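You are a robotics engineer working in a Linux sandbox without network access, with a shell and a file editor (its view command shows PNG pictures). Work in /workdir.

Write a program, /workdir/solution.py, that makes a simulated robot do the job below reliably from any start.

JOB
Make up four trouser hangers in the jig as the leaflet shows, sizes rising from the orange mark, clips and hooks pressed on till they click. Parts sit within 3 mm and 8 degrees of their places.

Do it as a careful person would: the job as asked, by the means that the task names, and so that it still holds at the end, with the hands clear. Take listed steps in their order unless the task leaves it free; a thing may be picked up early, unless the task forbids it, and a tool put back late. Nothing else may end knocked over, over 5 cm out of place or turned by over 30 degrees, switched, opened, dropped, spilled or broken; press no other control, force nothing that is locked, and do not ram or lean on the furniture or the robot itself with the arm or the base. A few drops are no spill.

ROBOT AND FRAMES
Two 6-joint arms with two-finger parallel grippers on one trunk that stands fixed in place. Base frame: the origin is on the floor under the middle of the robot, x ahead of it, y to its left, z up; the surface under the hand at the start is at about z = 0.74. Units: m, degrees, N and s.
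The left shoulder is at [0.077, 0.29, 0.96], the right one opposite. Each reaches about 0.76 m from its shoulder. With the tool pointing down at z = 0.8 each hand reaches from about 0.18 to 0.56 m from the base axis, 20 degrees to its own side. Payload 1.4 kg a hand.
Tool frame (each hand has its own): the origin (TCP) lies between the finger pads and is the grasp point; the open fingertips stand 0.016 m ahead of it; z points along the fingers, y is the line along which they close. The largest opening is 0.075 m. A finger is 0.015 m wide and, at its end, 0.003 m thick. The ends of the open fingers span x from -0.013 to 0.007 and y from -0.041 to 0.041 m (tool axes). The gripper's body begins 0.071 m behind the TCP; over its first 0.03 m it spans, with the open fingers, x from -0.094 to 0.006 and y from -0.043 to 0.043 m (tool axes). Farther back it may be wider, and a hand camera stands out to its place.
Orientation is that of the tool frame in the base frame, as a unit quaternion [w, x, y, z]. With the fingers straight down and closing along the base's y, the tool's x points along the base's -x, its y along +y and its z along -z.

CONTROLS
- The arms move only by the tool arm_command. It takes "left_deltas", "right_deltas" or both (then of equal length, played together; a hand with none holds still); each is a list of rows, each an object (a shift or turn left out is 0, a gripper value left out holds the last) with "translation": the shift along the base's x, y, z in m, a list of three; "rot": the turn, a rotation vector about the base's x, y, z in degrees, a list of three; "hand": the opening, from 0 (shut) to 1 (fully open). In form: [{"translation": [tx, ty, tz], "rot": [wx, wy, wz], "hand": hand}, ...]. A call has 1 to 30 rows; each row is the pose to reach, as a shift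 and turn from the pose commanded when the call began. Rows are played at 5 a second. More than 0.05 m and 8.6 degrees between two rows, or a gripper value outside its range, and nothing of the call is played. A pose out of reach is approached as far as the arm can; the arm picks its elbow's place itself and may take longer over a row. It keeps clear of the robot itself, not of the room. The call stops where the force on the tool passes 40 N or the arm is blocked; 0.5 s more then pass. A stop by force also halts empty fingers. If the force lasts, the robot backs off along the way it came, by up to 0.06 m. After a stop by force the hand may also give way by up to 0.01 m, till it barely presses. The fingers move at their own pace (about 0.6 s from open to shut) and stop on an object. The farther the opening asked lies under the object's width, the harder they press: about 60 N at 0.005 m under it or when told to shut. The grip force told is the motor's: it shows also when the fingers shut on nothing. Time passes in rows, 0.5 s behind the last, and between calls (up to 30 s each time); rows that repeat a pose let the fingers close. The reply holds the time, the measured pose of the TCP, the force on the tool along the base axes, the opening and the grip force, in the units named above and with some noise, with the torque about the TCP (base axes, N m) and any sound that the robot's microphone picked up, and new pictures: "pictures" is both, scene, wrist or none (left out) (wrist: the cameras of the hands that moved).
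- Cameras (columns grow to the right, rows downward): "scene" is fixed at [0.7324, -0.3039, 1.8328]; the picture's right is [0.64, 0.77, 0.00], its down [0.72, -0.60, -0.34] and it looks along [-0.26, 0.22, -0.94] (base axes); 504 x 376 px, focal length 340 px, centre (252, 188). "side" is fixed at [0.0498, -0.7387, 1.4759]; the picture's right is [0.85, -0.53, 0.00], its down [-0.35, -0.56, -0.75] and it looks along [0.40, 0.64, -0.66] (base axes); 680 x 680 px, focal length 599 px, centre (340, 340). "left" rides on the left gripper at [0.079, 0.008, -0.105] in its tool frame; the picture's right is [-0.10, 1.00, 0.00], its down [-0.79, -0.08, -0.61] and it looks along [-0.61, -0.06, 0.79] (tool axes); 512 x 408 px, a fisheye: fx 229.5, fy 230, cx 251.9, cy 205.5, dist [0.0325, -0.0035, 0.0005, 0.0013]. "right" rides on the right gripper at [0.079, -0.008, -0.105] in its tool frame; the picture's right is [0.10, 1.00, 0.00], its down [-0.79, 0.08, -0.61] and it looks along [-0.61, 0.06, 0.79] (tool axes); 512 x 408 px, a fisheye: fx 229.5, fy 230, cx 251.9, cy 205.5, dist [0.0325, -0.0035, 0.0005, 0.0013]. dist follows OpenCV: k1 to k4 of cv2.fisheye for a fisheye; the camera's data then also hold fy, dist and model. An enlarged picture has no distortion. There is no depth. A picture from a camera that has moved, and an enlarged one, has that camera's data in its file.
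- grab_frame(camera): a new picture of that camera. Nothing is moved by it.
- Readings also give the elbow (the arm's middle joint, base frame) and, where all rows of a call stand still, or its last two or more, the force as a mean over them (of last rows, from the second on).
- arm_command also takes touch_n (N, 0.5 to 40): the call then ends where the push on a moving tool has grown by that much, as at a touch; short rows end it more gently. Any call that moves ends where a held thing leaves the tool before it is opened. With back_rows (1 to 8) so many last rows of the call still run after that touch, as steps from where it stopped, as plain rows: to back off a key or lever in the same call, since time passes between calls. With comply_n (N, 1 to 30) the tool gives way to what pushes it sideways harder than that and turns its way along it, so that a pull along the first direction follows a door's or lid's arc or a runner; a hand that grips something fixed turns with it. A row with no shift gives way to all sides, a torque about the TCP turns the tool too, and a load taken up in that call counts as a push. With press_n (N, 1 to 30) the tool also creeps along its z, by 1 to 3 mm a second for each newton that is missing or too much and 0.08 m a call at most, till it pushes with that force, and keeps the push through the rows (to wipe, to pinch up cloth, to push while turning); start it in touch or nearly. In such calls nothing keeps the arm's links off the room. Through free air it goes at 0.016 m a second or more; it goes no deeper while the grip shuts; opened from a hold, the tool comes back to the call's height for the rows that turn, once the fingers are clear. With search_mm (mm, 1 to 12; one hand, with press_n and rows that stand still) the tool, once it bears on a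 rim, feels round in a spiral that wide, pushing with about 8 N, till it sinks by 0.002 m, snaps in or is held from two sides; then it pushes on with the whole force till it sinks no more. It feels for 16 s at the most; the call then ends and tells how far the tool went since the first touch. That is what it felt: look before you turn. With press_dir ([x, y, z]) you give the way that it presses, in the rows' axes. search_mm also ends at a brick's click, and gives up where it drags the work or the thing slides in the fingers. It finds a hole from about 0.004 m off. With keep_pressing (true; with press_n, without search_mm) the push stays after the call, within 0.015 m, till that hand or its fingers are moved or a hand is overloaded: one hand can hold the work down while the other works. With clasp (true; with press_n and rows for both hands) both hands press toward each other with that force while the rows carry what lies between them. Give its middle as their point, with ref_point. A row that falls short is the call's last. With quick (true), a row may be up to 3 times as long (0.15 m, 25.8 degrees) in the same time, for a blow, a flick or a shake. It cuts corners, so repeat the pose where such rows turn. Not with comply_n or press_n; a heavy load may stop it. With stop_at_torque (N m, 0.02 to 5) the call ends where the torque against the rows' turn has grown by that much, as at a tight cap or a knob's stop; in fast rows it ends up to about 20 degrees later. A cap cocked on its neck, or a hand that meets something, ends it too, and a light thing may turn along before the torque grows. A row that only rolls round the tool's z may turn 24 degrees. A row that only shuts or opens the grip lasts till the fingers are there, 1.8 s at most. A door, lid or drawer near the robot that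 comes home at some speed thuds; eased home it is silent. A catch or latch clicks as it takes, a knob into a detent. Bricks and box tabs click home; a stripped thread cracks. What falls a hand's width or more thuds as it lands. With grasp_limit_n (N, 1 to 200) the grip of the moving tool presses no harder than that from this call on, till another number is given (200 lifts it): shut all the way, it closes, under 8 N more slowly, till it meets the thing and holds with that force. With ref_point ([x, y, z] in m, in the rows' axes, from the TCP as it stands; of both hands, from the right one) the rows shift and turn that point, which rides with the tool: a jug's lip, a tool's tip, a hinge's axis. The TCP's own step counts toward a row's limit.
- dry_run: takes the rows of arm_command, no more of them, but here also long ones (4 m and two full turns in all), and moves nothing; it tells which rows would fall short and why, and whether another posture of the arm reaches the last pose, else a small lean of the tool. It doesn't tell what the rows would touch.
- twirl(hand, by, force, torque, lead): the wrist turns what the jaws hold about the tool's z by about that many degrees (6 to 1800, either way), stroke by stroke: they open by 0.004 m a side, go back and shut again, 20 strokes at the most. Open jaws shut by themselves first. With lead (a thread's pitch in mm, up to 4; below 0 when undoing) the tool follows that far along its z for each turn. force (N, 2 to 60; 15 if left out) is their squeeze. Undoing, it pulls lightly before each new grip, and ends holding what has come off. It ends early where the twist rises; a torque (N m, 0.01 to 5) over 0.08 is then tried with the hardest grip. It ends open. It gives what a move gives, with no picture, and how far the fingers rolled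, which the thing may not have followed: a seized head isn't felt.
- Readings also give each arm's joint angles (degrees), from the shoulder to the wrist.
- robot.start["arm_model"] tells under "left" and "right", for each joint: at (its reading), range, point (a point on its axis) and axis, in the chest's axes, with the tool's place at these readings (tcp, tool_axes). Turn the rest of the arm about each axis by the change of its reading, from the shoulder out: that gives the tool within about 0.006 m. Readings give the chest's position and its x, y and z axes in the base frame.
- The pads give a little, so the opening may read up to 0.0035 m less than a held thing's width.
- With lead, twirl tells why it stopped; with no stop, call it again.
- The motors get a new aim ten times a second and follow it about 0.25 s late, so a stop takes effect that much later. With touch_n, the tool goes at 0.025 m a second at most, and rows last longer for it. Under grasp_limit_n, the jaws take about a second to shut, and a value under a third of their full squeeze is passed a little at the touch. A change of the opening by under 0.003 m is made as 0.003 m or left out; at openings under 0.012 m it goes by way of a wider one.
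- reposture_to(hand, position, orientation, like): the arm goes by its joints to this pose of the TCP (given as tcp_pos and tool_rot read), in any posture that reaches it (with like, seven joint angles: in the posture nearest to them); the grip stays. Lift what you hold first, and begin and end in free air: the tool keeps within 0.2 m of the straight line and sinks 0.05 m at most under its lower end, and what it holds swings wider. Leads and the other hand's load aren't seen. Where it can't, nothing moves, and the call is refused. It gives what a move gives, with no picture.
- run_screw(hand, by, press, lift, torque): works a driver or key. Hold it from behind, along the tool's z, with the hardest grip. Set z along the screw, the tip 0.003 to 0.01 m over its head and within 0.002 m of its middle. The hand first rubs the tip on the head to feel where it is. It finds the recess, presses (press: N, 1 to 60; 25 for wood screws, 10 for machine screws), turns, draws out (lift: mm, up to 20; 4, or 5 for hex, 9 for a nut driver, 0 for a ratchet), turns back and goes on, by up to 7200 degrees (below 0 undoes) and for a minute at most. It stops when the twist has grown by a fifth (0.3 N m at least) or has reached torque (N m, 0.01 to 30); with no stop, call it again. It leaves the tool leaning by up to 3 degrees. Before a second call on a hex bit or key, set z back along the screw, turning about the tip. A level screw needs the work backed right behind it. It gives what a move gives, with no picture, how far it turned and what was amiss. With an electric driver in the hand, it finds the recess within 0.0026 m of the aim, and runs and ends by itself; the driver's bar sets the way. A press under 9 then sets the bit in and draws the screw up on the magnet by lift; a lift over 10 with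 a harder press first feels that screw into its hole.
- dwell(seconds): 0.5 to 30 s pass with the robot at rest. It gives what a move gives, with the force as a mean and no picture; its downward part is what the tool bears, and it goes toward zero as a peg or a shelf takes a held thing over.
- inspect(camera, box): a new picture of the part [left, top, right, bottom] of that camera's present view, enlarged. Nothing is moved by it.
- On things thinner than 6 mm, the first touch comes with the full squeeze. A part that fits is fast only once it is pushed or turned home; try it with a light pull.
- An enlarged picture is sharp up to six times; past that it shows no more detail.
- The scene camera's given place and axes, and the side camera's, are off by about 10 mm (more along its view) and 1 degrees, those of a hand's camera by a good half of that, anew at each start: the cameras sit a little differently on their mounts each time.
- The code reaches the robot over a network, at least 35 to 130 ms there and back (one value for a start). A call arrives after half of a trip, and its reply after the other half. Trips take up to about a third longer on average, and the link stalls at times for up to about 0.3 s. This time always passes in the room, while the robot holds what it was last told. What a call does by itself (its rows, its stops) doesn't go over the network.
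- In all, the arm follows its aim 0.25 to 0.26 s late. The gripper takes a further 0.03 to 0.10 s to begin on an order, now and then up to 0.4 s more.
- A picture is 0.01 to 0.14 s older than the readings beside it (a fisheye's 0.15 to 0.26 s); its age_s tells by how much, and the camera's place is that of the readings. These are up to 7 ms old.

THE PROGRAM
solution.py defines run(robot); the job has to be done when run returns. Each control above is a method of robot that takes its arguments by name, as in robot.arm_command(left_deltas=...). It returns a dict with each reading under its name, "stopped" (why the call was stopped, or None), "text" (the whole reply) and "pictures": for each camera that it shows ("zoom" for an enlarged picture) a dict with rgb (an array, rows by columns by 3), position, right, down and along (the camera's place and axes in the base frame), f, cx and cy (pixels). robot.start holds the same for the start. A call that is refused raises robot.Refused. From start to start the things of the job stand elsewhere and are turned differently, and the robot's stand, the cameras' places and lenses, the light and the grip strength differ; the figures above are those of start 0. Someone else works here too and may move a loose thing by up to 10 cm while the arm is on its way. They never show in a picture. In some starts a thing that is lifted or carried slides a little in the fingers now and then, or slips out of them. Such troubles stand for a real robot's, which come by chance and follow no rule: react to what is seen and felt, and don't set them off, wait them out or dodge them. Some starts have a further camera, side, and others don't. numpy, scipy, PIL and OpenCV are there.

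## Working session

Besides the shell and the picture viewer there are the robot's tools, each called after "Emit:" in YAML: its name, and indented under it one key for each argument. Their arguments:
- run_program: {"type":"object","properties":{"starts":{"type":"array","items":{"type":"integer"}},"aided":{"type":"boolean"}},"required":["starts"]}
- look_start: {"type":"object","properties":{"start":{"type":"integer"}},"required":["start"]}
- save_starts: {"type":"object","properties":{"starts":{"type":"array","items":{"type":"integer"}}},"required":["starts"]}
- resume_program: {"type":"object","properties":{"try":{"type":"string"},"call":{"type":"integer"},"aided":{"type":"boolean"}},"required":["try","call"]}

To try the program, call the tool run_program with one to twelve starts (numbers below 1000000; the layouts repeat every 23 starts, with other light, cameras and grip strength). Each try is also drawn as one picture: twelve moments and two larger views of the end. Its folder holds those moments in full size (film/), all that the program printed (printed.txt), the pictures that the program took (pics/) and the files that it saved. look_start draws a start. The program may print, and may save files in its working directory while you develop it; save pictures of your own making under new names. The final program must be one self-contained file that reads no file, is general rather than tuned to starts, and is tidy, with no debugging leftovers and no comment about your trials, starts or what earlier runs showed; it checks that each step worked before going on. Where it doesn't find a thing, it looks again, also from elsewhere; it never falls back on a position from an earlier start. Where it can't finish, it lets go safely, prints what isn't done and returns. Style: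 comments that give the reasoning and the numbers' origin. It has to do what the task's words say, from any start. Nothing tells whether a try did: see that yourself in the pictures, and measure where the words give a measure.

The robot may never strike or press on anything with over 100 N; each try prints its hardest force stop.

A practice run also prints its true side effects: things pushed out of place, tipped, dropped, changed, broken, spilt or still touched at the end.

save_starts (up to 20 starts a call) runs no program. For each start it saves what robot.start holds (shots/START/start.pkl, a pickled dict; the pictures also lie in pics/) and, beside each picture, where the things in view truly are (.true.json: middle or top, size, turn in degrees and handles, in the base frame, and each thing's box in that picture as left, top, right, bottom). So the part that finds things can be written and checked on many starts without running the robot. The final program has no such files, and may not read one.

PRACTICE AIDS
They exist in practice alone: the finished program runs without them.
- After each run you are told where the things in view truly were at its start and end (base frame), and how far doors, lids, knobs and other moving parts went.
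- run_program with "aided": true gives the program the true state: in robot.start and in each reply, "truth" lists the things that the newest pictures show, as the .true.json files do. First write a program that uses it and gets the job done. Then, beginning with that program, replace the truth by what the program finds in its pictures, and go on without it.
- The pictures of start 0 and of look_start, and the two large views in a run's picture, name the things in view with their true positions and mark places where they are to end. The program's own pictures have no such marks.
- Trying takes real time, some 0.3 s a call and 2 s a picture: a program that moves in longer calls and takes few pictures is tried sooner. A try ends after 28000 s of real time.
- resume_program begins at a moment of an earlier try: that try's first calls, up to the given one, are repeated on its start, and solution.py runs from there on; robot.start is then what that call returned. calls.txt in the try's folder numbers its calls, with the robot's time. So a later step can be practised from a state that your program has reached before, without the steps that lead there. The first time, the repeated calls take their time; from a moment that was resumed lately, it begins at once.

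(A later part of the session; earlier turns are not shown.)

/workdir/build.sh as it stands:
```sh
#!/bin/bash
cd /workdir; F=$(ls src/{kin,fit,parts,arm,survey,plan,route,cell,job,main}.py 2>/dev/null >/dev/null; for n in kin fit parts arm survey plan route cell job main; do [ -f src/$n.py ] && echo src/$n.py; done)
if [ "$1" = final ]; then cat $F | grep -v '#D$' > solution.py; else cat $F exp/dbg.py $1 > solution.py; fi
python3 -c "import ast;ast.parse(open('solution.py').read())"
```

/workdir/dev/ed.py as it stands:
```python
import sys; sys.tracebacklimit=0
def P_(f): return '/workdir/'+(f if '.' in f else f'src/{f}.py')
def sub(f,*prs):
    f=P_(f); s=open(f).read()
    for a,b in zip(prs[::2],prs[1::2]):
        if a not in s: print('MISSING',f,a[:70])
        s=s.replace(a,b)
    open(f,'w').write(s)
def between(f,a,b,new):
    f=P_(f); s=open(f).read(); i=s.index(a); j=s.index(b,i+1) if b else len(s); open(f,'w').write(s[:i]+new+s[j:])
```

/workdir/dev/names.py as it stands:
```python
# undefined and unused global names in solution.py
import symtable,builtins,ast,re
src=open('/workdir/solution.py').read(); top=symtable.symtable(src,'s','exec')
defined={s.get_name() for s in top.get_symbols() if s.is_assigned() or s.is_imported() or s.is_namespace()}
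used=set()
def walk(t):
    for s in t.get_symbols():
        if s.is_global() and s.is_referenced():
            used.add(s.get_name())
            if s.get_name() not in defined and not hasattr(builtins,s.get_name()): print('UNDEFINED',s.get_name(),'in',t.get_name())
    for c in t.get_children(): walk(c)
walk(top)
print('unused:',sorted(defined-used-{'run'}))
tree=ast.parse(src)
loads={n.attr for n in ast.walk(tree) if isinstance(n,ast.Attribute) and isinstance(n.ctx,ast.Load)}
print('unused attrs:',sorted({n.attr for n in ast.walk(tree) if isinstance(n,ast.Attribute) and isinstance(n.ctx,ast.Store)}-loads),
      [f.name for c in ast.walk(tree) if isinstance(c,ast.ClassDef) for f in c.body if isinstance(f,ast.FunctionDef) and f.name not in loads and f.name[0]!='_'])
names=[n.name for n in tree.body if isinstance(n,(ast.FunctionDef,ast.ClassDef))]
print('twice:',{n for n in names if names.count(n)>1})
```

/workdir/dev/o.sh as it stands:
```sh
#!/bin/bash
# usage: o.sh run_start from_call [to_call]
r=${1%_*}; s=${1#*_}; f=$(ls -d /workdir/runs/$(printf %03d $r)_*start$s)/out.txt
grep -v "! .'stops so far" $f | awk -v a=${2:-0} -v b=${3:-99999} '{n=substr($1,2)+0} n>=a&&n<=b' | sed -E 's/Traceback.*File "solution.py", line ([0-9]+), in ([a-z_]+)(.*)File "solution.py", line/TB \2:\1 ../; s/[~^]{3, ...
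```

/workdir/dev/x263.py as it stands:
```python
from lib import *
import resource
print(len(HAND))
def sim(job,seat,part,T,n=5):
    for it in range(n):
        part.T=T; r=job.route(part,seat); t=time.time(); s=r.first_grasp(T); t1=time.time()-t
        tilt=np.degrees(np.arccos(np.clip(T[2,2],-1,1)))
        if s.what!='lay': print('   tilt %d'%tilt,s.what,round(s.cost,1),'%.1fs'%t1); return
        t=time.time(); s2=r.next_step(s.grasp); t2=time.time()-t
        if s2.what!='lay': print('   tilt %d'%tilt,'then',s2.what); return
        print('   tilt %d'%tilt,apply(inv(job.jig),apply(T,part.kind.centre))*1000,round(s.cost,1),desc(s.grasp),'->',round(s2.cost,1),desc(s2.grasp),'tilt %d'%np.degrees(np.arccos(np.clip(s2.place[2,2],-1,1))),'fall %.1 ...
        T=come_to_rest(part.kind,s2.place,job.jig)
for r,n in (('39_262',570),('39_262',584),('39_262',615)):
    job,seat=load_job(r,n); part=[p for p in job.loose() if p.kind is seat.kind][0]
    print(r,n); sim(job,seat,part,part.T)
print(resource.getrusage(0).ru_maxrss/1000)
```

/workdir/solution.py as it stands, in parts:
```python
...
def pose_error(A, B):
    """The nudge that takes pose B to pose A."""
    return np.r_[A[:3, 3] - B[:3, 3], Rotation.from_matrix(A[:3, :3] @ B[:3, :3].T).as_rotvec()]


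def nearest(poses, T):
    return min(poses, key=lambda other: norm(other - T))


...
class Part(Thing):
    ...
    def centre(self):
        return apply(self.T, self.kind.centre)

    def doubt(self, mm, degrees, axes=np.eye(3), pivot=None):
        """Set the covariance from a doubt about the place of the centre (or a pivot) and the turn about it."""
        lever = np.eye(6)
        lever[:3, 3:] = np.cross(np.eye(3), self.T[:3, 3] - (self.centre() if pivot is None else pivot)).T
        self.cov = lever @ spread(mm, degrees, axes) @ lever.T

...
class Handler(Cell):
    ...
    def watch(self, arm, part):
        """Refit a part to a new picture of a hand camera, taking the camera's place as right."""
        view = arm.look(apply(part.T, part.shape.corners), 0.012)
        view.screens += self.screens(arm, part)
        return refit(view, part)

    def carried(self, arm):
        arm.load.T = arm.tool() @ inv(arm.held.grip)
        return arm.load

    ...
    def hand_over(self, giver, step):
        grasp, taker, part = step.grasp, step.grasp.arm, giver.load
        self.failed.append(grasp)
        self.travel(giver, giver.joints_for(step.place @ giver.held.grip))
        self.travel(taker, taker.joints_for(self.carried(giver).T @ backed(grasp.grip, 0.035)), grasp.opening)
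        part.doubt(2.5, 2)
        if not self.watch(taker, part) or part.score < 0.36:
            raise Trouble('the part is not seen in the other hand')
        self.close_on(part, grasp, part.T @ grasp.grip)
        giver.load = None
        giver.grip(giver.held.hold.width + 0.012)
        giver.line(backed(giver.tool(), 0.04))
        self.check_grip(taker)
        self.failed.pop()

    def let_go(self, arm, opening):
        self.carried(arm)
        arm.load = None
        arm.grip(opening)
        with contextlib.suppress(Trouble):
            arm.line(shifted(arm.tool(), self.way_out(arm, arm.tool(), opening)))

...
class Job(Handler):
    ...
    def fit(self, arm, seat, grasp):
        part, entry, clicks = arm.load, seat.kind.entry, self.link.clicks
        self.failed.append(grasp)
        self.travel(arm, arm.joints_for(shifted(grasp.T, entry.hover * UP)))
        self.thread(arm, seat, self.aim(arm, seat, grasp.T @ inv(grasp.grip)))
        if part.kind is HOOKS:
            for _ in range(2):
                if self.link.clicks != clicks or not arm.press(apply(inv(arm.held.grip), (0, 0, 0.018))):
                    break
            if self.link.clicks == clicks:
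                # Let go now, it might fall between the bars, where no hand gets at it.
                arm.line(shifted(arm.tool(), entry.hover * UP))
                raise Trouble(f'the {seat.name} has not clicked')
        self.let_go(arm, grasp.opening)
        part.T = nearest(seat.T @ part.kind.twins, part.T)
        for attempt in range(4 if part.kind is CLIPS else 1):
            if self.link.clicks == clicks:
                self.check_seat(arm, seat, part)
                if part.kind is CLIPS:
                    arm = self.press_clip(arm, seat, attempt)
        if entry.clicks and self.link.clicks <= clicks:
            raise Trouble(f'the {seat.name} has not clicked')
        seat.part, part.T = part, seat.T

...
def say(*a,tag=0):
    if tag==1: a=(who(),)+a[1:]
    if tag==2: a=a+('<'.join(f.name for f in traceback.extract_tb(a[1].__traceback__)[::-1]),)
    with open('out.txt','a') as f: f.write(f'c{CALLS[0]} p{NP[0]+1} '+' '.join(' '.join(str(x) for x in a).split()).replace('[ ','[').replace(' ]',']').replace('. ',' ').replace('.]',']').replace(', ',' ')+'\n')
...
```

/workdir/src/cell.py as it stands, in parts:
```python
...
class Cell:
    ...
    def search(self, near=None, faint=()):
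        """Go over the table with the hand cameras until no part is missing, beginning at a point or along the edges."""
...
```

View /workdir/view/a.png

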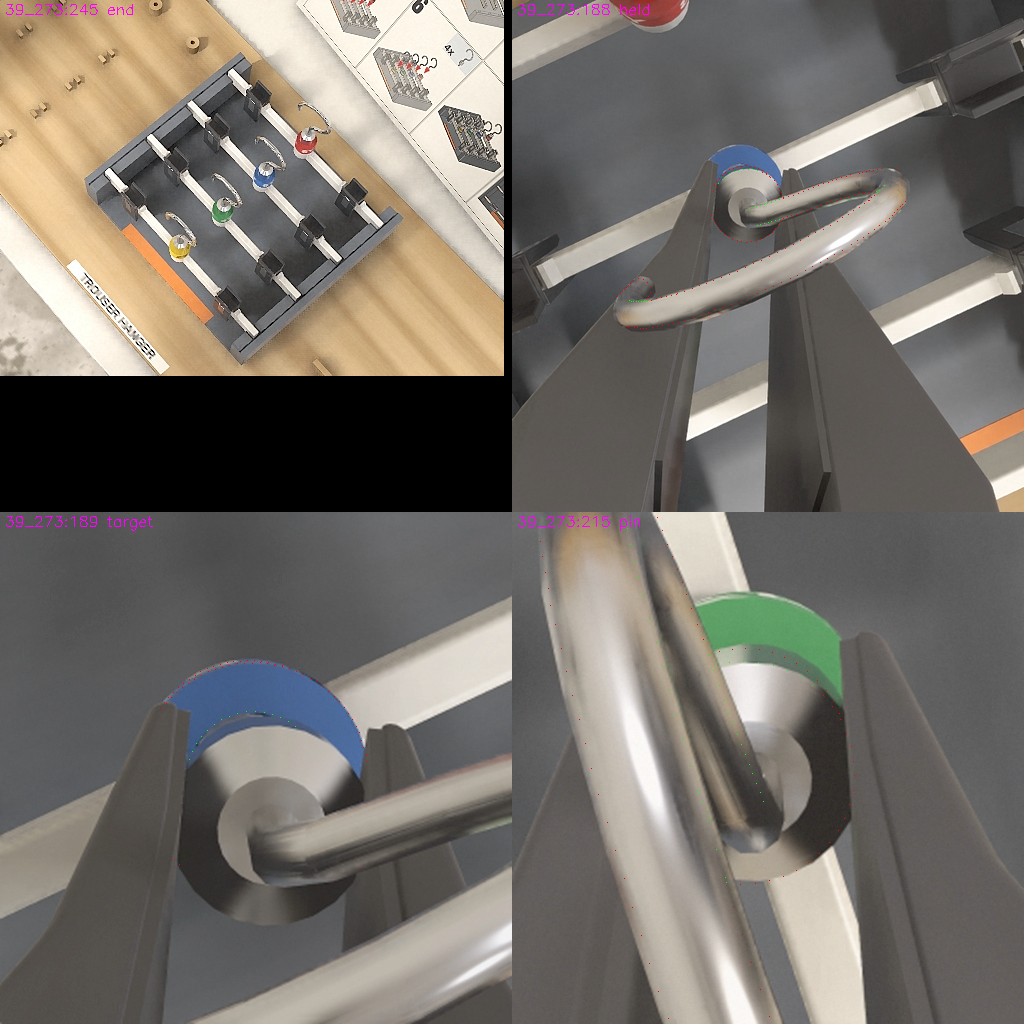

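```bash
cd /workdir && python3 - <<'E'
import re
for l in open('runs/039_start275/out.txt'):
    m=re.search(r'\[(-?[\d.]+) (-?[\d.]+) (-?[\d.]+)\]$',l.strip())
    big=m and re.search(' (hop|down|felt|closed|press|poke) ',l) and (float(m[1])**2+float(m[2])**2)**.5>6
    if big or re.search('TROUBLE|jig again|felt',l) or (' jig ' in l and int(l.split()[-1])>8): print(l.strip()[:150])
E
grep " target " runs/039_start275/out.txt | cut -c1-90
```

```text
c524 p115 jig left 0.71 [3.7 -2.9 0.7 -0 0.1 0.2] 13
c598 p131 NOTE jig again 0.44 [-4 1.5 0 -0 -0 -0.6]
c598 p132 TROUBLE the board has slid aim<fit<advance<fill_seats
c615 p135 NOTE jig again 0.45 [-0.1 0 0 -0 -0 -0]
c684 p153 felt [0.9 -1.2 0.5 0.2 -0.5 0.1] [0.4 0.8 1.6]
c843 p191 TROUBLE the part is not seen in the other hand hand_over<advance<fill_seats
c190 p52 target bar [57 60] [0.2 -0.7 -0.3] [0 -1 -0.1]
c236 p61 target bar [77 78] [-0 -0.3 -0.3] [0 -0.7 -0.1]
c283 p70 target bar [78 78] [-0.1 -0.6 -0.2] [0 -0.6 -0]
c329 p79 target bar [75 76] [-0.3 -0.5 -0.3] [-0 -0.5 0]
c374 p88 target bar [58 60] [0.5 -0 -0.1] [0 -0.8 0]
c428 p99 target bar [74 74] [0.3 -0.1 -0] [0 -0.4 0]
c476 p108 target bar [78 78] [-0.1 -0.3 -0] [0 -0.3 -0]
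c526 p117 target bar [76 77] [-0.1 -0.2 -0.2] [0 -0.2 -0]
c561 p124 target bar [46 48] [0 0.7 -0] [-0.1 -0.8 0.1]
c618 p138 target bar [74 75] [0.4 1 0.5] [-0 -0.4 0.1]
c641 p145 target bar [78 79] [0.5 0 -0] [0 -0.3 0]
c671 p152 target bar [78 77] [-0.5 0.6 -0.2] [-0 -0.3 0]
c716 p161 target red marker [63 62] [0.2 -0 0.1] [0 0.2 -0]
c766 p170 target blue marker [58 59] [0.3 0 0.2] [-0 -0 -0]
c810 p182 target green marker [54 54] [1 0.4 0.1] [-0 -0.1 0]
c884 p201 target yellow marker [63 64] [0.4 -0.8 0.2] [0 0.3 0]
```

```bash
cd /workdir && W=150 dev/o.sh 39_275 470 600 | grep -vE "examine|pre |held |route|offer|step pass"
```

```text
c472 p106 step fit 1.0 L hold[0 0 45] w22 y0 l30 t0
c474 p106 jig left 0.71 [1 1.6 -0.5 0.1 0 -0] 3
c476 p108 target bar [78 78] [-0.1 -0.3 -0] [0 -0.3 -0]
c484 p109 hop [0 0 0] [-0.4 0.5 -0] -8.6 [-1.2 1.4 0.1]
c485 p109 down [1.4 0 11.2 -0.2 -0.4 0.2] [0.1 -1.5 0.9]
c488 p109 check_seat clip [55 56] [0.4 -2 1.1] [-0.1 0.1 0.5]
c488 p110 seated 2.3 [-0.1 0.1 0.5]
c492 p110 poke 5.0 L hold[0 0 45] w22 y0 l40 t0 [0.1 0.2 1.1]
c493 p110 press 4 [-1.6 2.5 -3.1] [0.2 0.3 1.5]
c494 p110 press 8 [-2.3 2.3 -3.8] [2.3 -2.1 7.0]
c495 p110 press 12 [-3.8 2.4 -5.3] [-0.1 -1.5 8.9]
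c496 p110 press 16 [-4.8 3.1 -6.6] [1.3 -1.6 11.0]
c497 p110 ! ['heard: snap']
c497 p110 press 20 [-5.2 3.2 -8.6] [1.0 0.4 13.2]
c499 p110 === right clip 1
c509 p112 closed 0.0237 0.022 [-0.3 -0.6 0.6 -0.3 0.1 1.1] [-1.2 0.8 10.0]
c519 p114 closed 0.0214 0.022 [0.9 0.4 1 0.1 -0.1 0] [0.6 -1.1 0.4]
c522 p115 step fit 0.2 L hold[0 0 45] w22 y0 l30 t0
c524 p115 jig left 0.71 [3.7 -2.9 0.7 -0 0.1 0.2] 13
c526 p117 target bar [76 77] [-0.1 -0.2 -0.2] [0 -0.2 -0]
c532 p118 hop [0 0 0] [0 0.5 0.1] -5.9 [-0.7 1.2 0.4]
c533 p118 down [0 -0.7 10 -0.1 -0 0.1] [0.5 0.3 1.2]
c536 p118 check_seat clip [51 52] [-2.7 0.7 0.8] [-0.2 0.4 -0.3]
c536 p119 seated 2.9 [-0.2 0.4 -0.3]
c540 p119 poke 5.0 L hold[0 0 45] w22 y0 l29 t0 [-1.6 -0.1 0.4]
c541 p119 press 4 [-2.1 2.2 -2.9] [-0.6 -0.1 -0.2]
c542 p119 press 8 [-1.1 1.5 -3.8] [0.9 -0.1 3.1]
c543 p119 press 12 [-0.5 2.4 -5] [2.8 -1.1 7.3]
c544 p119 press 16 [-1.4 3.1 -6] [1.6 -1.0 8.7]
c545 p119 ! ['heard: snap']
c545 p119 press 20 [-1.7 3.4 -7.5] [1.2 -0.5 10.2]
c547 p119 === red marker
c555 p121 closed 0.0202 0.022 [0.9 -0.7 0.7 -0.4 -0.2 -0.1] [-0.5 0.3 1.5]
c557 p122 step fit 0.4 R hold[0 0 9] w22 y23 l34 t0
c559 p122 jig right 0.47 [2 -0.8 -0.1 -0.3 -0.4 0.4] 7
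c561 p124 target bar [46 48] [0 0.7 -0] [-0.1 -0.8 0.1]
c569 p125 hop [0 0 0] [-0.5 0.6 0] -6.4 [2.3 1.0 0.9]
c570 p125 down [0.5 -0.2 1.4 0 0.1 -0.1] [-1.6 -0.3 -0.2]
c573 p125 check_seat red marker [69 70] [-3.6 2.2 1.1] [0.1 -0.7 1.2]
c573 p126 seated 4.3 [0.1 -0.7 0]
c573 p126 === blue marker
c581 p128 closed 0.0202 0.022 [0.3 -0.6 0.1 0.1 -0.3 -0.3] [-0.1 0.7 0.3]
c583 p129 step fit 0.1 R hold[0 0 9] w22 y47 l30 t0
c585 p129 jig right 0.34 [0 0 0 0 0 0] 0
c586 p130 jig right 0.34 [0 0 0 0 0 0] 0
c598 p131 NOTE jig again 0.44 [-4 1.5 0 -0 -0 -0.6]
c598 p132 TROUBLE the board has slid aim<fit
c600 p133 step fit 2.1 R hold[0 0 9] w22 y46 l30 t0
```

```bash
cd /workdir && python3 - <<'E'
import cv2
a=cv2.imread('runs/039_start275/film.png'); print(a.shape)
cv2.imwrite('view/b.png',a[a.shape[0]*45//100:])
E
ls runs/039_start275/film
```

```text
(1000, 1280, 3)
00_0s.png
01_59s.png
02_108s.png
03_174s.png
04_274s.png
05_383s.png
06_593s.png
07_776s.png
08_960s.png
09_1084s.png
10_1273s.png
11_1547s.png
```

View /workdir/view/b.png

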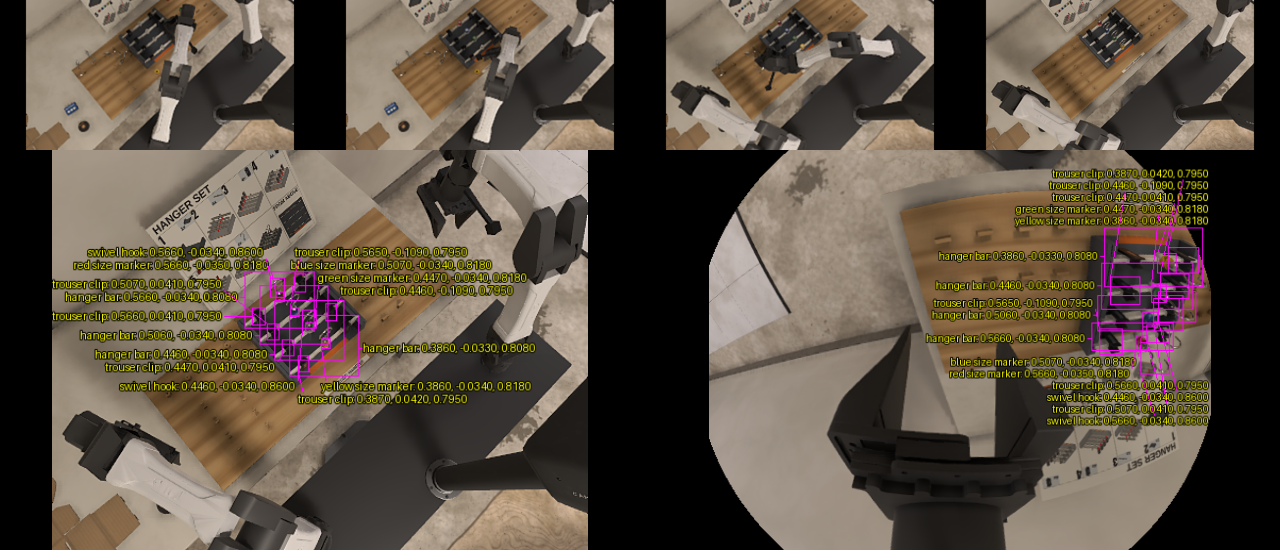

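```bash
cd /workdir && python3 - <<'E'
exec(open('/workdir/dev/ed.py').read())
sub('job','''        part.doubt(2.5, 2)
        if not self.watch(taker, part) or part.score < 0.36:
''','''        part.doubt(2.5, 2)
        expected = part.centre()
        # The two arms agree within a few millimetres, so a fit that lands farther off has to be a good one.
        if not self.watch(taker, part) or part.score < (0.36 if norm(part.centre() - expected) < 0.007 else 0.5):
''')
sub('main','''        self.let_go(arm, grasp.opening)
        part.T = nearest(''','''        say('at release', pose_error(self.carried(arm).T, nearest(seat.T @ part.kind.twins, part.T)) * U)  #D
        self.let_go(arm, grasp.opening)
        part.T = nearest(''')
E
./build.sh final && python3 dev/names.py && awk 'length>120' solution.py | wc -l && ./build.sh && rm -rf src_run046 && cp -r src src_run046 && cd dev && python3 x263.py | cut -c1-100 | head -4
```

```text
unused: ['LOOP_R']
unused attrs: [] []
twice: set()
0
1414
39_262 570
   tilt 89 [ 171.03 -325.99    1.12] 14.9 R hold[0. 0. 9.] w22 y-6 l20 t0 -> 20.6 R hold[0. 0. 9.] w
   tilt 90 fit 5.5 0.3s
```

Emit:
run_program:
  starts: [285,281,276,296,295,277,279,283,284,291,293,294]

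```text
start 285: the program ran to its end; ended at 2044 s after 1140 calls; force stops 0; side effects: none; picture: runs/046_start285/film.png
truly, at the start (base frame, m): hanger bar middle [0.235, 0.305, 0.768], turned -90.0 degrees; yellow size marker middle [0.406, -0.2, 0.757], turned -110.0 degrees; hanger bar middle [0.287, 0.305, 0.768], turned -90.0 degrees; green size marker middle [0.518, -0.383, 0.757], turned 39.0 degrees; hanger bar middle [0.339, 0.305, 0.768], turned -90.0 degrees; blue size marker middle [0.55, -0.31, 0.75], turned 84.0 degrees; hanger bar middle [0.391, 0.305, 0.768], turned -90.0 degrees; red size marker middle [0.524, 0.013, 0.757], turned -133.0 degrees; trouser clip middle [0.297, -0.314, 0.758], turned 157.0 degrees; trouser clip middle [0.179, -0.006, 0.754], turned 161.0 degrees; swivel hook middle [0.502, 0.385, 0.755], turned 171.0 degrees; trouser clip middle [0.403, -0.356, 0.758], turned -2.0 degrees; trouser clip middle [0.211, -0.13, 0.758], turned -167.0 degrees; swivel hook middle [0.444, 0.334, 0.755], turned -150.0 degrees; trouser clip middle [0.506, -0.2, 0.758], turned -92.0 degrees; trouser clip middle [0.371, -0.265, 0.758], turned 20.0 degrees
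truly, at the end (base frame, m): hanger bar middle [0.29, 0.014, 0.808], turned 90.0 degrees; yellow size marker middle [0.289, 0.014, 0.818], turned -111.0 degrees; hanger bar middle [0.35, 0.015, 0.808], turned -90.0 degrees; green size marker middle [0.35, 0.015, 0.818], turned 37.0 degrees; hanger bar middle [0.41, 0.015, 0.808], turned -90.0 degrees; blue size marker middle [0.41, 0.015, 0.818], turned -158.0 degrees; hanger bar middle [0.469, 0.015, 0.808], turned -90.0 degrees; red size marker middle [0.469, 0.014, 0.818], turned -131.0 degrees; trouser clip middle [0.469, -0.06, 0.795], turned -90.0 degrees; trouser clip middle [0.29, -0.061, 0.795], turned -90.0 degrees; swivel hook middle [0.41, 0.015, 0.86], turned -90.0 degrees; trouser clip middle [0.349, 0.09, 0.795], turned -91.0 degrees; trouser clip middle [0.35, -0.06, 0.795], turned 90.0 degrees; swivel hook middle [0.29, 0.014, 0.86], turned -90.0 degrees; trouser clip middle [0.409, 0.09, 0.795], turned -90.0 degrees; trouser clip middle [0.29, 0.089, 0.795], turned -90.0 degrees
Four hangers are made up.

start 281: the program ran to its end; ended at 2017 s after 1185 calls; force stops 0; side effects: none; picture: runs/046_start281/film.png
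truly, at the start (base frame, m): hanger bar middle [0.235, 0.205, 0.768], turned -90.0 degrees; yellow size marker middle [0.3, -0.44, 0.757], turned 36.0 degrees; hanger bar middle [0.287, 0.205, 0.768], turned -90.0 degrees; green size marker middle [0.549, -0.453, 0.75], turned -92.0 degrees; hanger bar middle [0.192, 0.187, 0.768], turned -86.0 degrees; blue size marker middle [0.195, -0.415, 0.757], turned 1.0 degrees; hanger bar middle [0.391, 0.205, 0.768], turned -90.0 degrees; red size marker middle [0.362, -0.39, 0.757], turned 73.0 degrees; trouser clip middle [0.437, -0.274, 0.758], turned -121.0 degrees; trouser clip middle [0.345, -0.451, 0.758], turned 42.0 degrees; swivel hook middle [0.341, 0.303, 0.755], turned -158.0 degrees; trouser clip middle [0.442, -0.309, 0.758], turned 59.0 degrees; trouser clip middle [0.224, -0.113, 0.758], turned 38.0 degrees; swivel hook middle [0.489, 0.315, 0.755], turned -59.0 degrees; trouser clip middle [0.237, -0.199, 0.758], turned -34.0 degrees; trouser clip middle [0.544, -0.278, 0.755], turned -66.0 degrees
truly, at the end (base frame, m): hanger bar middle [0.41, -0.085, 0.808], turned -90.0 degrees; yellow size marker middle [0.291, -0.086, 0.818], turned 39.0 degrees; hanger bar middle [0.35, -0.085, 0.808], turned -90.0 degrees; green size marker middle [0.35, -0.084, 0.818], turned -29.0 degrees; hanger bar middle [0.29, -0.085, 0.808], turned -90.0 degrees; blue size marker middle [0.409, -0.085, 0.818], turned 121.0 degrees; hanger bar middle [0.47, -0.084, 0.808], turned -90.0 degrees; red size marker middle [0.47, -0.085, 0.818], turned 71.0 degrees; trouser clip middle [0.41, -0.16, 0.795], turned -90.0 degrees; trouser clip middle [0.29, -0.01, 0.795], turned 90.0 degrees; swivel hook middle [0.47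, -0.085, 0.86], turned -90.0 degrees; trouser clip middle [0.469, -0.159, 0.795], turned -90.0 degrees; trouser clip middle [0.35, -0.16, 0.795], turned 90.0 degrees; swivel hook middle [0.41, -0.085, 0.86], turned -90.0 degrees; trouser clip middle [0.47, -0.009, 0.795], turned -90.0 degrees; trouser clip middle [0.35, -0.01, 0.795], turned -90.0 degrees
Four hangers are made up.

start 276: the program ran to its end; ended at 1953 s after 1083 calls; force stops 0; side effects: none; picture: runs/046_start276/film.png
truly, at the start (base frame, m): hanger bar middle [0.385, 0.255, 0.768], turned -90.0 degrees; yellow size marker middle [0.651, -0.236, 0.757], turned 93.0 degrees; hanger bar middle [0.437, 0.255, 0.768], turned -90.0 degrees; green size marker middle [0.318, -0.187, 0.75], turned 100.0 degrees; hanger bar middle [0.489, 0.255, 0.768], turned -90.0 degrees; blue size marker middle [0.564, -0.311, 0.757], turned -67.0 degrees; hanger bar middle [0.348, 0.313, 0.768], turned 91.0 degrees; red size marker middle [0.679, -0.193, 0.757], turned -35.0 degrees; trouser clip middle [0.53, -0.216, 0.758], turned -116.0 degrees; trouser clip middle [0.651, -0.463, 0.757], turned -43.0 degrees; swivel hook middle [0.609, 0.203, 0.755], turned -144.0 degrees; trouser clip middle [0.331, -0.029, 0.755], turned 53.0 degrees; trouser clip middle [0.52, -0.341, 0.758], turned -49.0 degrees; swivel hook middle [0.349, 0.099, 0.755], turned -13.0 degrees; trouser clip middle [0.417, -0.46, 0.757], turned -170.0 degrees; trouser clip middle [0.439, -0.319, 0.758], turned 173.0 degrees
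truly, at the end (base frame, m): hanger bar middle [0.5, -0.035, 0.808], turned -90.0 degrees; yellow size marker middle [0.439, -0.034, 0.818], turned 96.0 degrees; hanger bar middle [0.56, -0.034, 0.808], turned -90.0 degrees; green size marker middle [0.499, -0.036, 0.818], turned -50.0 degrees; hanger bar middle [0.439, -0.034, 0.808], turned -90.0 degrees; blue size marker middle [0.56, -0.034, 0.818], turned -120.0 degrees; hanger bar middle [0.62, -0.035, 0.808], turned 90.0 degrees; red size marker middle [0.62, -0.035, 0.818], turned -57.0 degrees; trouser clip middle [0.62, -0.11, 0.795], turned -90.0 degrees; trouser clip middle [0.439, -0.109, 0.795], turned -89.0 degrees; swivel hook middle [0.5, -0.036, 0.86], turned -89.0 degrees; trouser clip middle [0.5, -0.11, 0.795], turned 91.0 degrees; trouser clip middle [0.56, 0.041, 0.795], turned -90.0 degrees; swivel hook middle [0.56, -0.035, 0.86], turned -89.0 degrees; trouser clip middle [0.5, 0.04, 0.795], turned -90.0 degrees; trouser clip middle [0.56, -0.109, 0.795], turned 90.0 degrees
Four hangers are made up.

start 296: the program ran to its end; ended at 1718 s after 1027 calls; force stops 0; side effects: none; picture: runs/046_start296/film.png
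truly, at the start (base frame, m): hanger bar middle [0.33, 0.159, 0.759], turned -88.0 degrees; yellow size marker middle [0.556, -0.296, 0.757], turned -35.0 degrees; hanger bar middle [0.437, 0.255, 0.768], turned -90.0 degrees; green size marker middle [0.703, -0.033, 0.75], turned 91.0 degrees; hanger bar middle [0.489, 0.255, 0.768], turned -90.0 degrees; blue size marker middle [0.548, -0.475, 0.752], turned -116.0 degrees; hanger bar middle [0.541, 0.255, 0.768], turned -90.0 degrees; red size marker middle [0.655, -0.463, 0.757], turned 169.0 degrees; trouser clip middle [0.364, -0.012, 0.758], turned -49.0 degrees; trouser clip middle [0.629, -0.202, 0.758], turned -31.0 degrees; swivel hook middle [0.673, 0.194, 0.754], turned -152.0 degrees; trouser clip middle [0.552, -0.204, 0.758], turned -60.0 degrees; trouser clip middle [0.566, -0.384, 0.758], turned 7.0 degrees; swivel hook middle [0.581, 0.201, 0.755], turned 147.0 degrees; trouser clip middle [0.499, -0.215, 0.758], turned -138.0 degrees; trouser clip middle [0.374, -0.107, 0.758], turned -177.0 degrees
truly, at the end (base frame, m): hanger bar middle [0.44, -0.034, 0.808], turned -90.0 degrees; yellow size marker middle [0.44, -0.034, 0.818], turned -36.0 degrees; hanger bar middle [0.56, -0.035, 0.808], turned -90.0 degrees; green size marker middle [0.5, -0.035, 0.818], turned 147.0 degrees; hanger bar middle [0.619, -0.036, 0.808], turned -90.0 degrees; blue size marker middle [0.56, -0.036, 0.818], turned -13.0 degrees; hanger bar middle [0.499, -0.035, 0.808], turned -90.0 degrees; red size marker middle [0.619, -0.035, 0.818], turned -151.0 degrees; trouser clip middle [0.44, 0.041, 0.795], turned -90.0 degrees; trouser clip middle [0.499, -0.11, 0.795], turned 90.0 degrees; swivel hook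 middle [0.44, -0.035, 0.86], turned -89.0 degrees; trouser clip middle [0.56, 0.04, 0.795], turned -90.0 degrees; trouser clip middle [0.56, -0.11, 0.795], turned -90.0 degrees; swivel hook middle [0.619, -0.036, 0.86], turned -89.0 degrees; trouser clip middle [0.619, -0.111, 0.795], turned -90.0 degrees; trouser clip middle [0.499, 0.04, 0.795], turned 90.0 degrees
Four hangers are made up.

start 295: the program ran to its end; ended at 1859 s after 1136 calls; force stops 0; side effects: none; picture: runs/046_start295/film.png
truly, at the start (base frame, m): hanger bar middle [0.285, 0.305, 0.768], turned -90.0 degrees; yellow size marker middle [0.424, -0.354, 0.757], turned 95.0 degrees; hanger bar middle [0.198, 0.384, 0.75], turned 94.0 degrees; green size marker middle [0.489, -0.348, 0.757], turned 16.0 degrees; hanger bar middle [0.389, 0.305, 0.768], turned -90.0 degrees; blue size marker middle [0.57, -0.295, 0.757], turned 88.0 degrees; hanger bar middle [0.441, 0.305, 0.768], turned -90.0 degrees; red size marker middle [0.429, -0.21, 0.757], turned -19.0 degrees; trouser clip middle [0.259, -0.27, 0.758], turned -177.0 degrees; trouser clip middle [0.571, -0.186, 0.758], turned -135.0 degrees; swivel hook middle [0.506, 0.419, 0.755], turned 136.0 degrees; trouser clip middle [0.247, -0.027, 0.758], turned -168.0 degrees; trouser clip middle [0.509, -0.245, 0.758], turned 162.0 degrees; swivel hook middle [0.587, 0.279, 0.75], turned -140.0 degrees; trouser clip middle [0.4, -0.144, 0.758], turned -96.0 degrees; trouser clip middle [0.492, -0.189, 0.758], turned -78.0 degrees
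truly, at the end (base frame, m): hanger bar middle [0.4, 0.016, 0.808], turned -90.0 degrees; yellow size marker middle [0.34, 0.016, 0.818], turned 124.0 degrees; hanger bar middle [0.34, 0.016, 0.808], turned 90.0 degrees; green size marker middle [0.4, 0.017, 0.818], turned -49.0 degrees; hanger bar middle [0.459, 0.015, 0.808], turned -90.0 degrees; blue size marker middle [0.459, 0.015, 0.818], turned 120.0 degrees; hanger bar middle [0.52, 0.016, 0.808], turned -90.0 degrees; red size marker middle [0.52, 0.016, 0.818], turned -30.0 degrees; trouser clip middle [0.459, -0.06, 0.795], turned -90.0 degrees; trouser clip middle [0.4, 0.091, 0.795], turned 90.0 degrees; swivel hook middle [0.459, 0.015, 0.86], turned -89.0 degrees; trouser clip middle [0.34, 0.091, 0.795], turned -90.0 degrees; trouser clip middle [0.459, 0.09, 0.795], turned -90.0 degrees; swivel hook middle [0.34, 0.016, 0.86], turned -90.0 degrees; trouser clip middle [0.34, -0.059, 0.795], turned -90.0 degrees; trouser clip middle [0.52, 0.091, 0.795], turned -90.0 degrees
Four hangers are made up.

start 277: the program ran to its end; ended at 1729 s after 975 calls; force stops 0; side effects: none; picture: runs/046_start277/film.png
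truly, at the start (base frame, m): hanger bar middle [0.404, 0.458, 0.768], turned -91.0 degrees; yellow size marker middle [0.564, -0.175, 0.757], turned -172.0 degrees; hanger bar middle [0.72, 0.341, 0.75], turned -91.0 degrees; green size marker middle [0.37, 0.017, 0.757], turned 178.0 degrees; hanger bar middle [0.489, 0.405, 0.768], turned -90.0 degrees; blue size marker middle [0.531, -0.113, 0.757], turned -173.0 degrees; hanger bar middle [0.541, 0.405, 0.768], turned -90.0 degrees; red size marker middle [0.644, -0.201, 0.757], turned 48.0 degrees; trouser clip middle [0.461, -0.239, 0.758], turned -59.0 degrees; trouser clip middle [0.664, -0.131, 0.757], turned 70.0 degrees; swivel hook middle [0.339, 0.488, 0.752], turned -95.0 degrees; trouser clip middle [0.354, -0.126, 0.758], turned 33.0 degrees; trouser clip middle [0.664, -0.304, 0.757], turned -39.0 degrees; swivel hook middle [0.671, 0.501, 0.751], turned -46.0 degrees; trouser clip middle [0.324, -0.061, 0.749], turned -175.0 degrees; trouser clip middle [0.348, -0.23, 0.757], turned -131.0 degrees
truly, at the end (base frame, m): hanger bar middle [0.559, 0.116, 0.808], turned -90.0 degrees; yellow size marker middle [0.439, 0.115, 0.818], turned -112.0 degrees; hanger bar middle [0.439, 0.115, 0.808], turned 90.0 degrees; green size marker middle [0.499, 0.115, 0.818], turned 179.0 degrees; hanger bar middle [0.619, 0.115, 0.808], turned -90.0 degrees; blue size marker middle [0.559, 0.116, 0.818], turned -175.0 degrees; hanger bar middle [0.499, 0.115, 0.808], turned -90.0 degrees; red size marker middle [0.619, 0.114, 0.818], turned 94.0 degrees; trouser clip middle [0.56, 0.191, 0.795], turned -90.0 degrees; trouser clip middle [0.559, 0.041, 0.795], turned 90.0 degrees; swivel hook middle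 [0.619, 0.115, 0.86], turned -89.0 degrees; trouser clip middle [0.619, 0.19, 0.795], turned -90.0 degrees; trouser clip middle [0.619, 0.04, 0.795], turned -90.0 degrees; swivel hook middle [0.439, 0.115, 0.86], turned -90.0 degrees; trouser clip middle [0.439, 0.04, 0.795], turned -90.0 degrees; trouser clip middle [0.499, 0.19, 0.795], turned -90.0 degrees
Four hangers are made up.

start 279: the program ran to its end; ended at 1769 s after 1084 calls; force stops 0; side effects: none; picture: runs/046_start279/film.png
truly, at the start (base frame, m): hanger bar middle [0.285, 0.355, 0.768], turned -90.0 degrees; yellow size marker middle [0.252, -0.088, 0.757], turned 90.0 degrees; hanger bar middle [0.337, 0.355, 0.768], turned -90.0 degrees; green size marker middle [0.284, 0.024, 0.757], turned 126.0 degrees; hanger bar middle [0.389, 0.355, 0.768], turned -90.0 degrees; blue size marker middle [0.553, -0.202, 0.757], turned -155.0 degrees; hanger bar middle [0.466, 0.436, 0.768], turned -91.0 degrees; red size marker middle [0.318, -0.224, 0.757], turned -140.0 degrees; trouser clip middle [0.436, -0.149, 0.758], turned 133.0 degrees; trouser clip middle [0.252, -0.331, 0.758], turned -143.0 degrees; swivel hook middle [0.549, 0.414, 0.755], turned 58.0 degrees; trouser clip middle [0.277, 0.137, 0.758], turned -92.0 degrees; trouser clip middle [0.356, -0.094, 0.758], turned 73.0 degrees; swivel hook middle [0.579, 0.334, 0.752], turned 133.0 degrees; trouser clip middle [0.546, -0.15, 0.758], turned 89.0 degrees; trouser clip middle [0.23, -0.238, 0.755], turned 126.0 degrees
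truly, at the end (base frame, m): hanger bar middle [0.339, 0.065, 0.808], turned -90.0 degrees; yellow size marker middle [0.34, 0.066, 0.818], turned 89.0 degrees; hanger bar middle [0.4, 0.065, 0.808], turned -90.0 degrees; green size marker middle [0.4, 0.065, 0.818], turned 125.0 degrees; hanger bar middle [0.52, 0.064, 0.808], turned -90.0 degrees; blue size marker middle [0.459, 0.064, 0.818], turned -127.0 degrees; hanger bar middle [0.459, 0.065, 0.808], turned -90.0 degrees; red size marker middle [0.519, 0.065, 0.818], turned -163.0 degrees; trouser clip middle [0.52, 0.139, 0.795], turned -90.0 degrees; trouser clip middle [0.4, 0.14, 0.795], turned -90.0 degrees; swivel hook middle [0.339, 0.065, 0.86], turned -90.0 degrees; trouser clip middle [0.459, -0.01, 0.795], turned 90.0 degrees; trouser clip middle [0.339, -0.01, 0.795], turned 90.0 degrees; swivel hook middle [0.459, 0.065, 0.86], turned -88.0 degrees; trouser clip middle [0.459, 0.14, 0.795], turned -90.0 degrees; trouser clip middle [0.52, -0.011, 0.795], turned 90.0 degrees
Four hangers are made up.

start 283: the program ran to its end; ended at 2379 s after 1257 calls; force stops 1, the hardest at 44 N; side effects: none; picture: runs/046_start283/film.png
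truly, at the start (base frame, m): hanger bar middle [0.235, 0.205, 0.768], turned -90.0 degrees; yellow size marker middle [0.468, -0.387, 0.757], turned -118.0 degrees; hanger bar middle [0.287, 0.205, 0.768], turned -90.0 degrees; green size marker middle [0.401, -0.275, 0.757], turned -13.0 degrees; hanger bar middle [0.339, 0.205, 0.768], turned -90.0 degrees; blue size marker middle [0.522, -0.361, 0.757], turned 99.0 degrees; hanger bar middle [0.391, 0.205, 0.768], turned -90.0 degrees; red size marker middle [0.196, -0.283, 0.757], turned 154.0 degrees; trouser clip middle [0.198, -0.052, 0.757], turned -82.0 degrees; trouser clip middle [0.181, -0.355, 0.755], turned -41.0 degrees; swivel hook middle [0.53, -0.011, 0.752], turned 41.0 degrees; trouser clip middle [0.54, -0.172, 0.755], turned -45.0 degrees; trouser clip middle [0.43, -0.488, 0.758], turned -59.0 degrees; swivel hook middle [0.538, 0.288, 0.749], turned -33.0 degrees; trouser clip middle [0.324, -0.493, 0.758], turned 54.0 degrees; trouser clip middle [0.547, -0.258, 0.749], turned 172.0 degrees
truly, at the end (base frame, m): hanger bar middle [0.29, -0.085, 0.808], turned -90.0 degrees; yellow size marker middle [0.29, -0.085, 0.818], turned -111.0 degrees; hanger bar middle [0.35, -0.086, 0.808], turned -90.0 degrees; green size marker middle [0.35, -0.085, 0.818], turned -15.0 degrees; hanger bar middle [0.41, -0.085, 0.808], turned -90.0 degrees; blue size marker middle [0.41, -0.085, 0.818], turned 97.0 degrees; hanger bar middle [0.47, -0.085, 0.808], turned -90.0 degrees; red size marker middle [0.471, -0.084, 0.818], turned 112.0 degrees; trouser clip middle [0.47, -0.01, 0.795], turned -90.0 degrees; trouser clip middle [0.29, -0.16, 0.795], turned 92.0 degrees; swivel hook middle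 [0.29, -0.085, 0.86], turned -90.0 degrees; trouser clip middle [0.41, -0.01, 0.795], turned -90.0 degrees; trouser clip middle [0.35, -0.011, 0.795], turned -90.0 degrees; swivel hook middle [0.41, -0.085, 0.86], turned -90.0 degrees; trouser clip middle [0.47, -0.16, 0.795], turned -90.0 degrees; trouser clip middle [0.35, -0.161, 0.795], turned -90.0 degrees
Four hangers are made up.

start 284: the program ran to its end; ended at 1613 s after 965 calls; force stops 0; side effects: none; picture: runs/046_start284/film.png
truly, at the start (base frame, m): hanger bar middle [0.335, 0.355, 0.768], turned -90.0 degrees; yellow size marker middle [0.27, -0.334, 0.75], turned -78.0 degrees; hanger bar middle [0.3, 0.346, 0.768], turned 91.0 degrees; green size marker middle [0.539, -0.375, 0.753], turned -131.0 degrees; hanger bar middle [0.439, 0.355, 0.768], turned -90.0 degrees; blue size marker middle [0.502, -0.153, 0.757], turned -179.0 degrees; hanger bar middle [0.525, 0.376, 0.768], turned -95.0 degrees; red size marker middle [0.609, -0.315, 0.757], turned -158.0 degrees; trouser clip middle [0.325, 0.165, 0.758], turned 60.0 degrees; trouser clip middle [0.501, -0.092, 0.758], turned 130.0 degrees; swivel hook middle [0.638, 0.35, 0.75], turned -106.0 degrees; trouser clip middle [0.445, -0.245, 0.758], turned 5.0 degrees; trouser clip middle [0.288, -0.035, 0.757], turned -94.0 degrees; swivel hook middle [0.61, 0.266, 0.755], turned 0.0 degrees; trouser clip middle [0.522, -0.296, 0.758], turned -82.0 degrees; trouser clip middle [0.611, -0.148, 0.758], turned 178.0 degrees
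truly, at the end (base frame, m): hanger bar middle [0.449, 0.065, 0.808], turned -90.0 degrees; yellow size marker middle [0.389, 0.064, 0.818], turned 92.0 degrees; hanger bar middle [0.389, 0.064, 0.808], turned 90.0 degrees; green size marker middle [0.449, 0.064, 0.818], turned 12.0 degrees; hanger bar middle [0.57, 0.065, 0.808], turned -90.0 degrees; blue size marker middle [0.511, 0.064, 0.818], turned 127.0 degrees; hanger bar middle [0.51, 0.065, 0.808], turned -90.0 degrees; red size marker middle [0.57, 0.065, 0.818], turned -79.0 degrees; trouser clip middle [0.449, 0.14, 0.795], turned 90.0 degrees; trouser clip middle [0.449, -0.01, 0.795], turned -90.0 degrees; swivel hook middle [0.51, 0.064, 0.86], turned -91.0 degrees; trouser clip middle [0.57, -0.01, 0.795], turned -90.0 degrees; trouser clip middle [0.389, 0.139, 0.795], turned -90.0 degrees; swivel hook middle [0.449, 0.064, 0.86], turned -90.0 degrees; trouser clip middle [0.57, 0.14, 0.795], turned -90.0 degrees; trouser clip middle [0.389, -0.011, 0.795], turned -89.0 degrees
Four hangers are made up.

start 291: the program ran to its end; ended at 1653 s after 961 calls; force stops 0; side effects: none; picture: runs/046_start291/film.png
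truly, at the start (base frame, m): hanger bar middle [0.254, 0.147, 0.75], turned 77.0 degrees; yellow size marker middle [0.382, -0.497, 0.757], turned 89.0 degrees; hanger bar middle [0.387, 0.205, 0.768], turned -90.0 degrees; green size marker middle [0.62, -0.32, 0.757], turned 81.0 degrees; hanger bar middle [0.439, 0.205, 0.768], turned -90.0 degrees; blue size marker middle [0.4, -0.385, 0.757], turned -48.0 degrees; hanger bar middle [0.491, 0.205, 0.768], turned -90.0 degrees; red size marker middle [0.64, -0.265, 0.753], turned 168.0 degrees; trouser clip middle [0.366, -0.329, 0.758], turned -5.0 degrees; trouser clip middle [0.295, -0.289, 0.758], turned -15.0 degrees; swivel hook middle [0.343, 0.134, 0.758], turned 139.0 degrees; trouser clip middle [0.488, -0.484, 0.758], turned 145.0 degrees; trouser clip middle [0.325, -0.128, 0.758], turned 97.0 degrees; swivel hook middle [0.623, 0.341, 0.752], turned 164.0 degrees; trouser clip middle [0.498, -0.305, 0.758], turned -37.0 degrees; trouser clip middle [0.326, -0.25, 0.758], turned 7.0 degrees
truly, at the end (base frame, m): hanger bar middle [0.449, -0.085, 0.808], turned 90.0 degrees; yellow size marker middle [0.39, -0.085, 0.818], turned 96.0 degrees; hanger bar middle [0.39, -0.085, 0.808], turned -90.0 degrees; green size marker middle [0.449, -0.084, 0.818], turned 79.0 degrees; hanger bar middle [0.509, -0.084, 0.808], turned -90.0 degrees; blue size marker middle [0.509, -0.084, 0.818], turned -43.0 degrees; hanger bar middle [0.57, -0.084, 0.808], turned -90.0 degrees; red size marker middle [0.569, -0.085, 0.818], turned 135.0 degrees; trouser clip middle [0.57, -0.159, 0.795], turned 90.0 degrees; trouser clip middle [0.449, -0.01, 0.795], turned -90.0 degrees; swivel hook middle [0.39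, -0.086, 0.86], turned -90.0 degrees; trouser clip middle [0.509, -0.009, 0.795], turned -90.0 degrees; trouser clip middle [0.39, -0.01, 0.795], turned 90.0 degrees; swivel hook middle [0.509, -0.084, 0.86], turned -90.0 degrees; trouser clip middle [0.569, -0.009, 0.795], turned -90.0 degrees; trouser clip middle [0.509, -0.159, 0.795], turned 90.0 degrees
Four hangers are made up.

start 293: the program ran to its end; ended at 1546 s after 921 calls; force stops 0; side effects: none; picture: runs/046_start293/film.png
truly, at the start (base frame, m): hanger bar middle [0.335, 0.305, 0.768], turned -90.0 degrees; yellow size marker middle [0.337, -0.383, 0.757], turned 120.0 degrees; hanger bar middle [0.387, 0.305, 0.768], turned -90.0 degrees; green size marker middle [0.361, -0.324, 0.757], turned 98.0 degrees; hanger bar middle [0.439, 0.305, 0.768], turned -90.0 degrees; blue size marker middle [0.419, -0.139, 0.757], turned 1.0 degrees; hanger bar middle [0.501, 0.288, 0.769], turned -82.0 degrees; red size marker middle [0.381, -0.159, 0.757], turned -112.0 degrees; trouser clip middle [0.588, -0.264, 0.758], turned 93.0 degrees; trouser clip middle [0.625, -0.094, 0.758], turned -164.0 degrees; swivel hook middle [0.594, 0.426, 0.754], turned 87.0 degrees; trouser clip middle [0.44, -0.264, 0.758], turned -99.0 degrees; trouser clip middle [0.315, -0.012, 0.758], turned -23.0 degrees; swivel hook middle [0.635, 0.237, 0.753], turned 159.0 degrees; trouser clip middle [0.387, -0.257, 0.758], turned -50.0 degrees; trouser clip middle [0.582, -0.212, 0.758], turned 82.0 degrees
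truly, at the end (base frame, m): hanger bar middle [0.51, 0.015, 0.808], turned -90.0 degrees; yellow size marker middle [0.39, 0.014, 0.818], turned 115.0 degrees; hanger bar middle [0.449, 0.015, 0.808], turned -90.0 degrees; green size marker middle [0.45, 0.015, 0.818], turned -136.0 degrees; hanger bar middle [0.39, 0.014, 0.808], turned -90.0 degrees; blue size marker middle [0.51, 0.014, 0.818], turned -43.0 degrees; hanger bar middle [0.57, 0.016, 0.808], turned -90.0 degrees; red size marker middle [0.57, 0.016, 0.818], turned -71.0 degrees; trouser clip middle [0.39, 0.089, 0.795], turned -90.0 degrees; trouser clip middle [0.449, 0.09, 0.795], turned 90.0 degrees; swivel hook middle [0.51, 0.014, 0.86], turned -90.0 degrees; trouser clip middle [0.51, -0.06, 0.795], turned -90.0 degrees; trouser clip middle [0.449, -0.06, 0.795], turned 90.0 degrees; swivel hook middle [0.39, 0.014, 0.86], turned -89.0 degrees; trouser clip middle [0.51, 0.09, 0.795], turned -90.0 degrees; trouser clip middle [0.57, -0.059, 0.795], turned 90.0 degrees
Four hangers are made up.

start 294: the program ran to its end; ended at 1600 s after 1024 calls; force stops 0; side effects: none; picture: runs/046_start294/film.png
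truly, at the start (base frame, m): hanger bar middle [0.335, 0.305, 0.768], turned -90.0 degrees; yellow size marker middle [0.572, -0.368, 0.757], turned -74.0 degrees; hanger bar middle [0.387, 0.305, 0.768], turned -90.0 degrees; green size marker middle [0.307, -0.274, 0.757], turned -125.0 degrees; hanger bar middle [0.246, 0.266, 0.75], turned 90.0 degrees; blue size marker middle [0.606, -0.299, 0.757], turned 12.0 degrees; hanger bar middle [0.491, 0.305, 0.768], turned -90.0 degrees; red size marker middle [0.368, -0.401, 0.757], turned 141.0 degrees; trouser clip middle [0.549, -0.206, 0.758], turned -69.0 degrees; trouser clip middle [0.293, 0.108, 0.757], turned -109.0 degrees; swivel hook middle [0.445, 0.235, 0.755], turned -47.0 degrees; trouser clip middle [0.306, -0.225, 0.758], turned 85.0 degrees; trouser clip middle [0.365, -0.334, 0.758], turned 79.0 degrees; swivel hook middle [0.613, 0.253, 0.755], turned -32.0 degrees; trouser clip middle [0.608, -0.142, 0.758], turned -7.0 degrees; trouser clip middle [0.33, -0.088, 0.758], turned -137.0 degrees
truly, at the end (base frame, m): hanger bar middle [0.449, 0.015, 0.808], turned -90.0 degrees; yellow size marker middle [0.389, 0.014, 0.818], turned -79.0 degrees; hanger bar middle [0.569, 0.015, 0.808], turned -90.0 degrees; green size marker middle [0.449, 0.015, 0.818], turned 115.0 degrees; hanger bar middle [0.389, 0.015, 0.808], turned 90.0 degrees; blue size marker middle [0.51, 0.014, 0.818], turned 32.0 degrees; hanger bar middle [0.51, 0.015, 0.808], turned -90.0 degrees; red size marker middle [0.569, 0.015, 0.818], turned -76.0 degrees; trouser clip middle [0.449, -0.06, 0.795], turned -90.0 degrees; trouser clip middle [0.51, -0.06, 0.795], turned -90.0 degrees; swivel hook middle [0.51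, 0.014, 0.86], turned -92.0 degrees; trouser clip middle [0.449, 0.09, 0.795], turned 90.0 degrees; trouser clip middle [0.569, -0.06, 0.795], turned -90.0 degrees; swivel hook middle [0.449, 0.014, 0.86], turned -91.0 degrees; trouser clip middle [0.389, -0.06, 0.795], turned -90.0 degrees; trouser clip middle [0.389, 0.09, 0.795], turned 90.0 degrees
Four hangers are made up.
```

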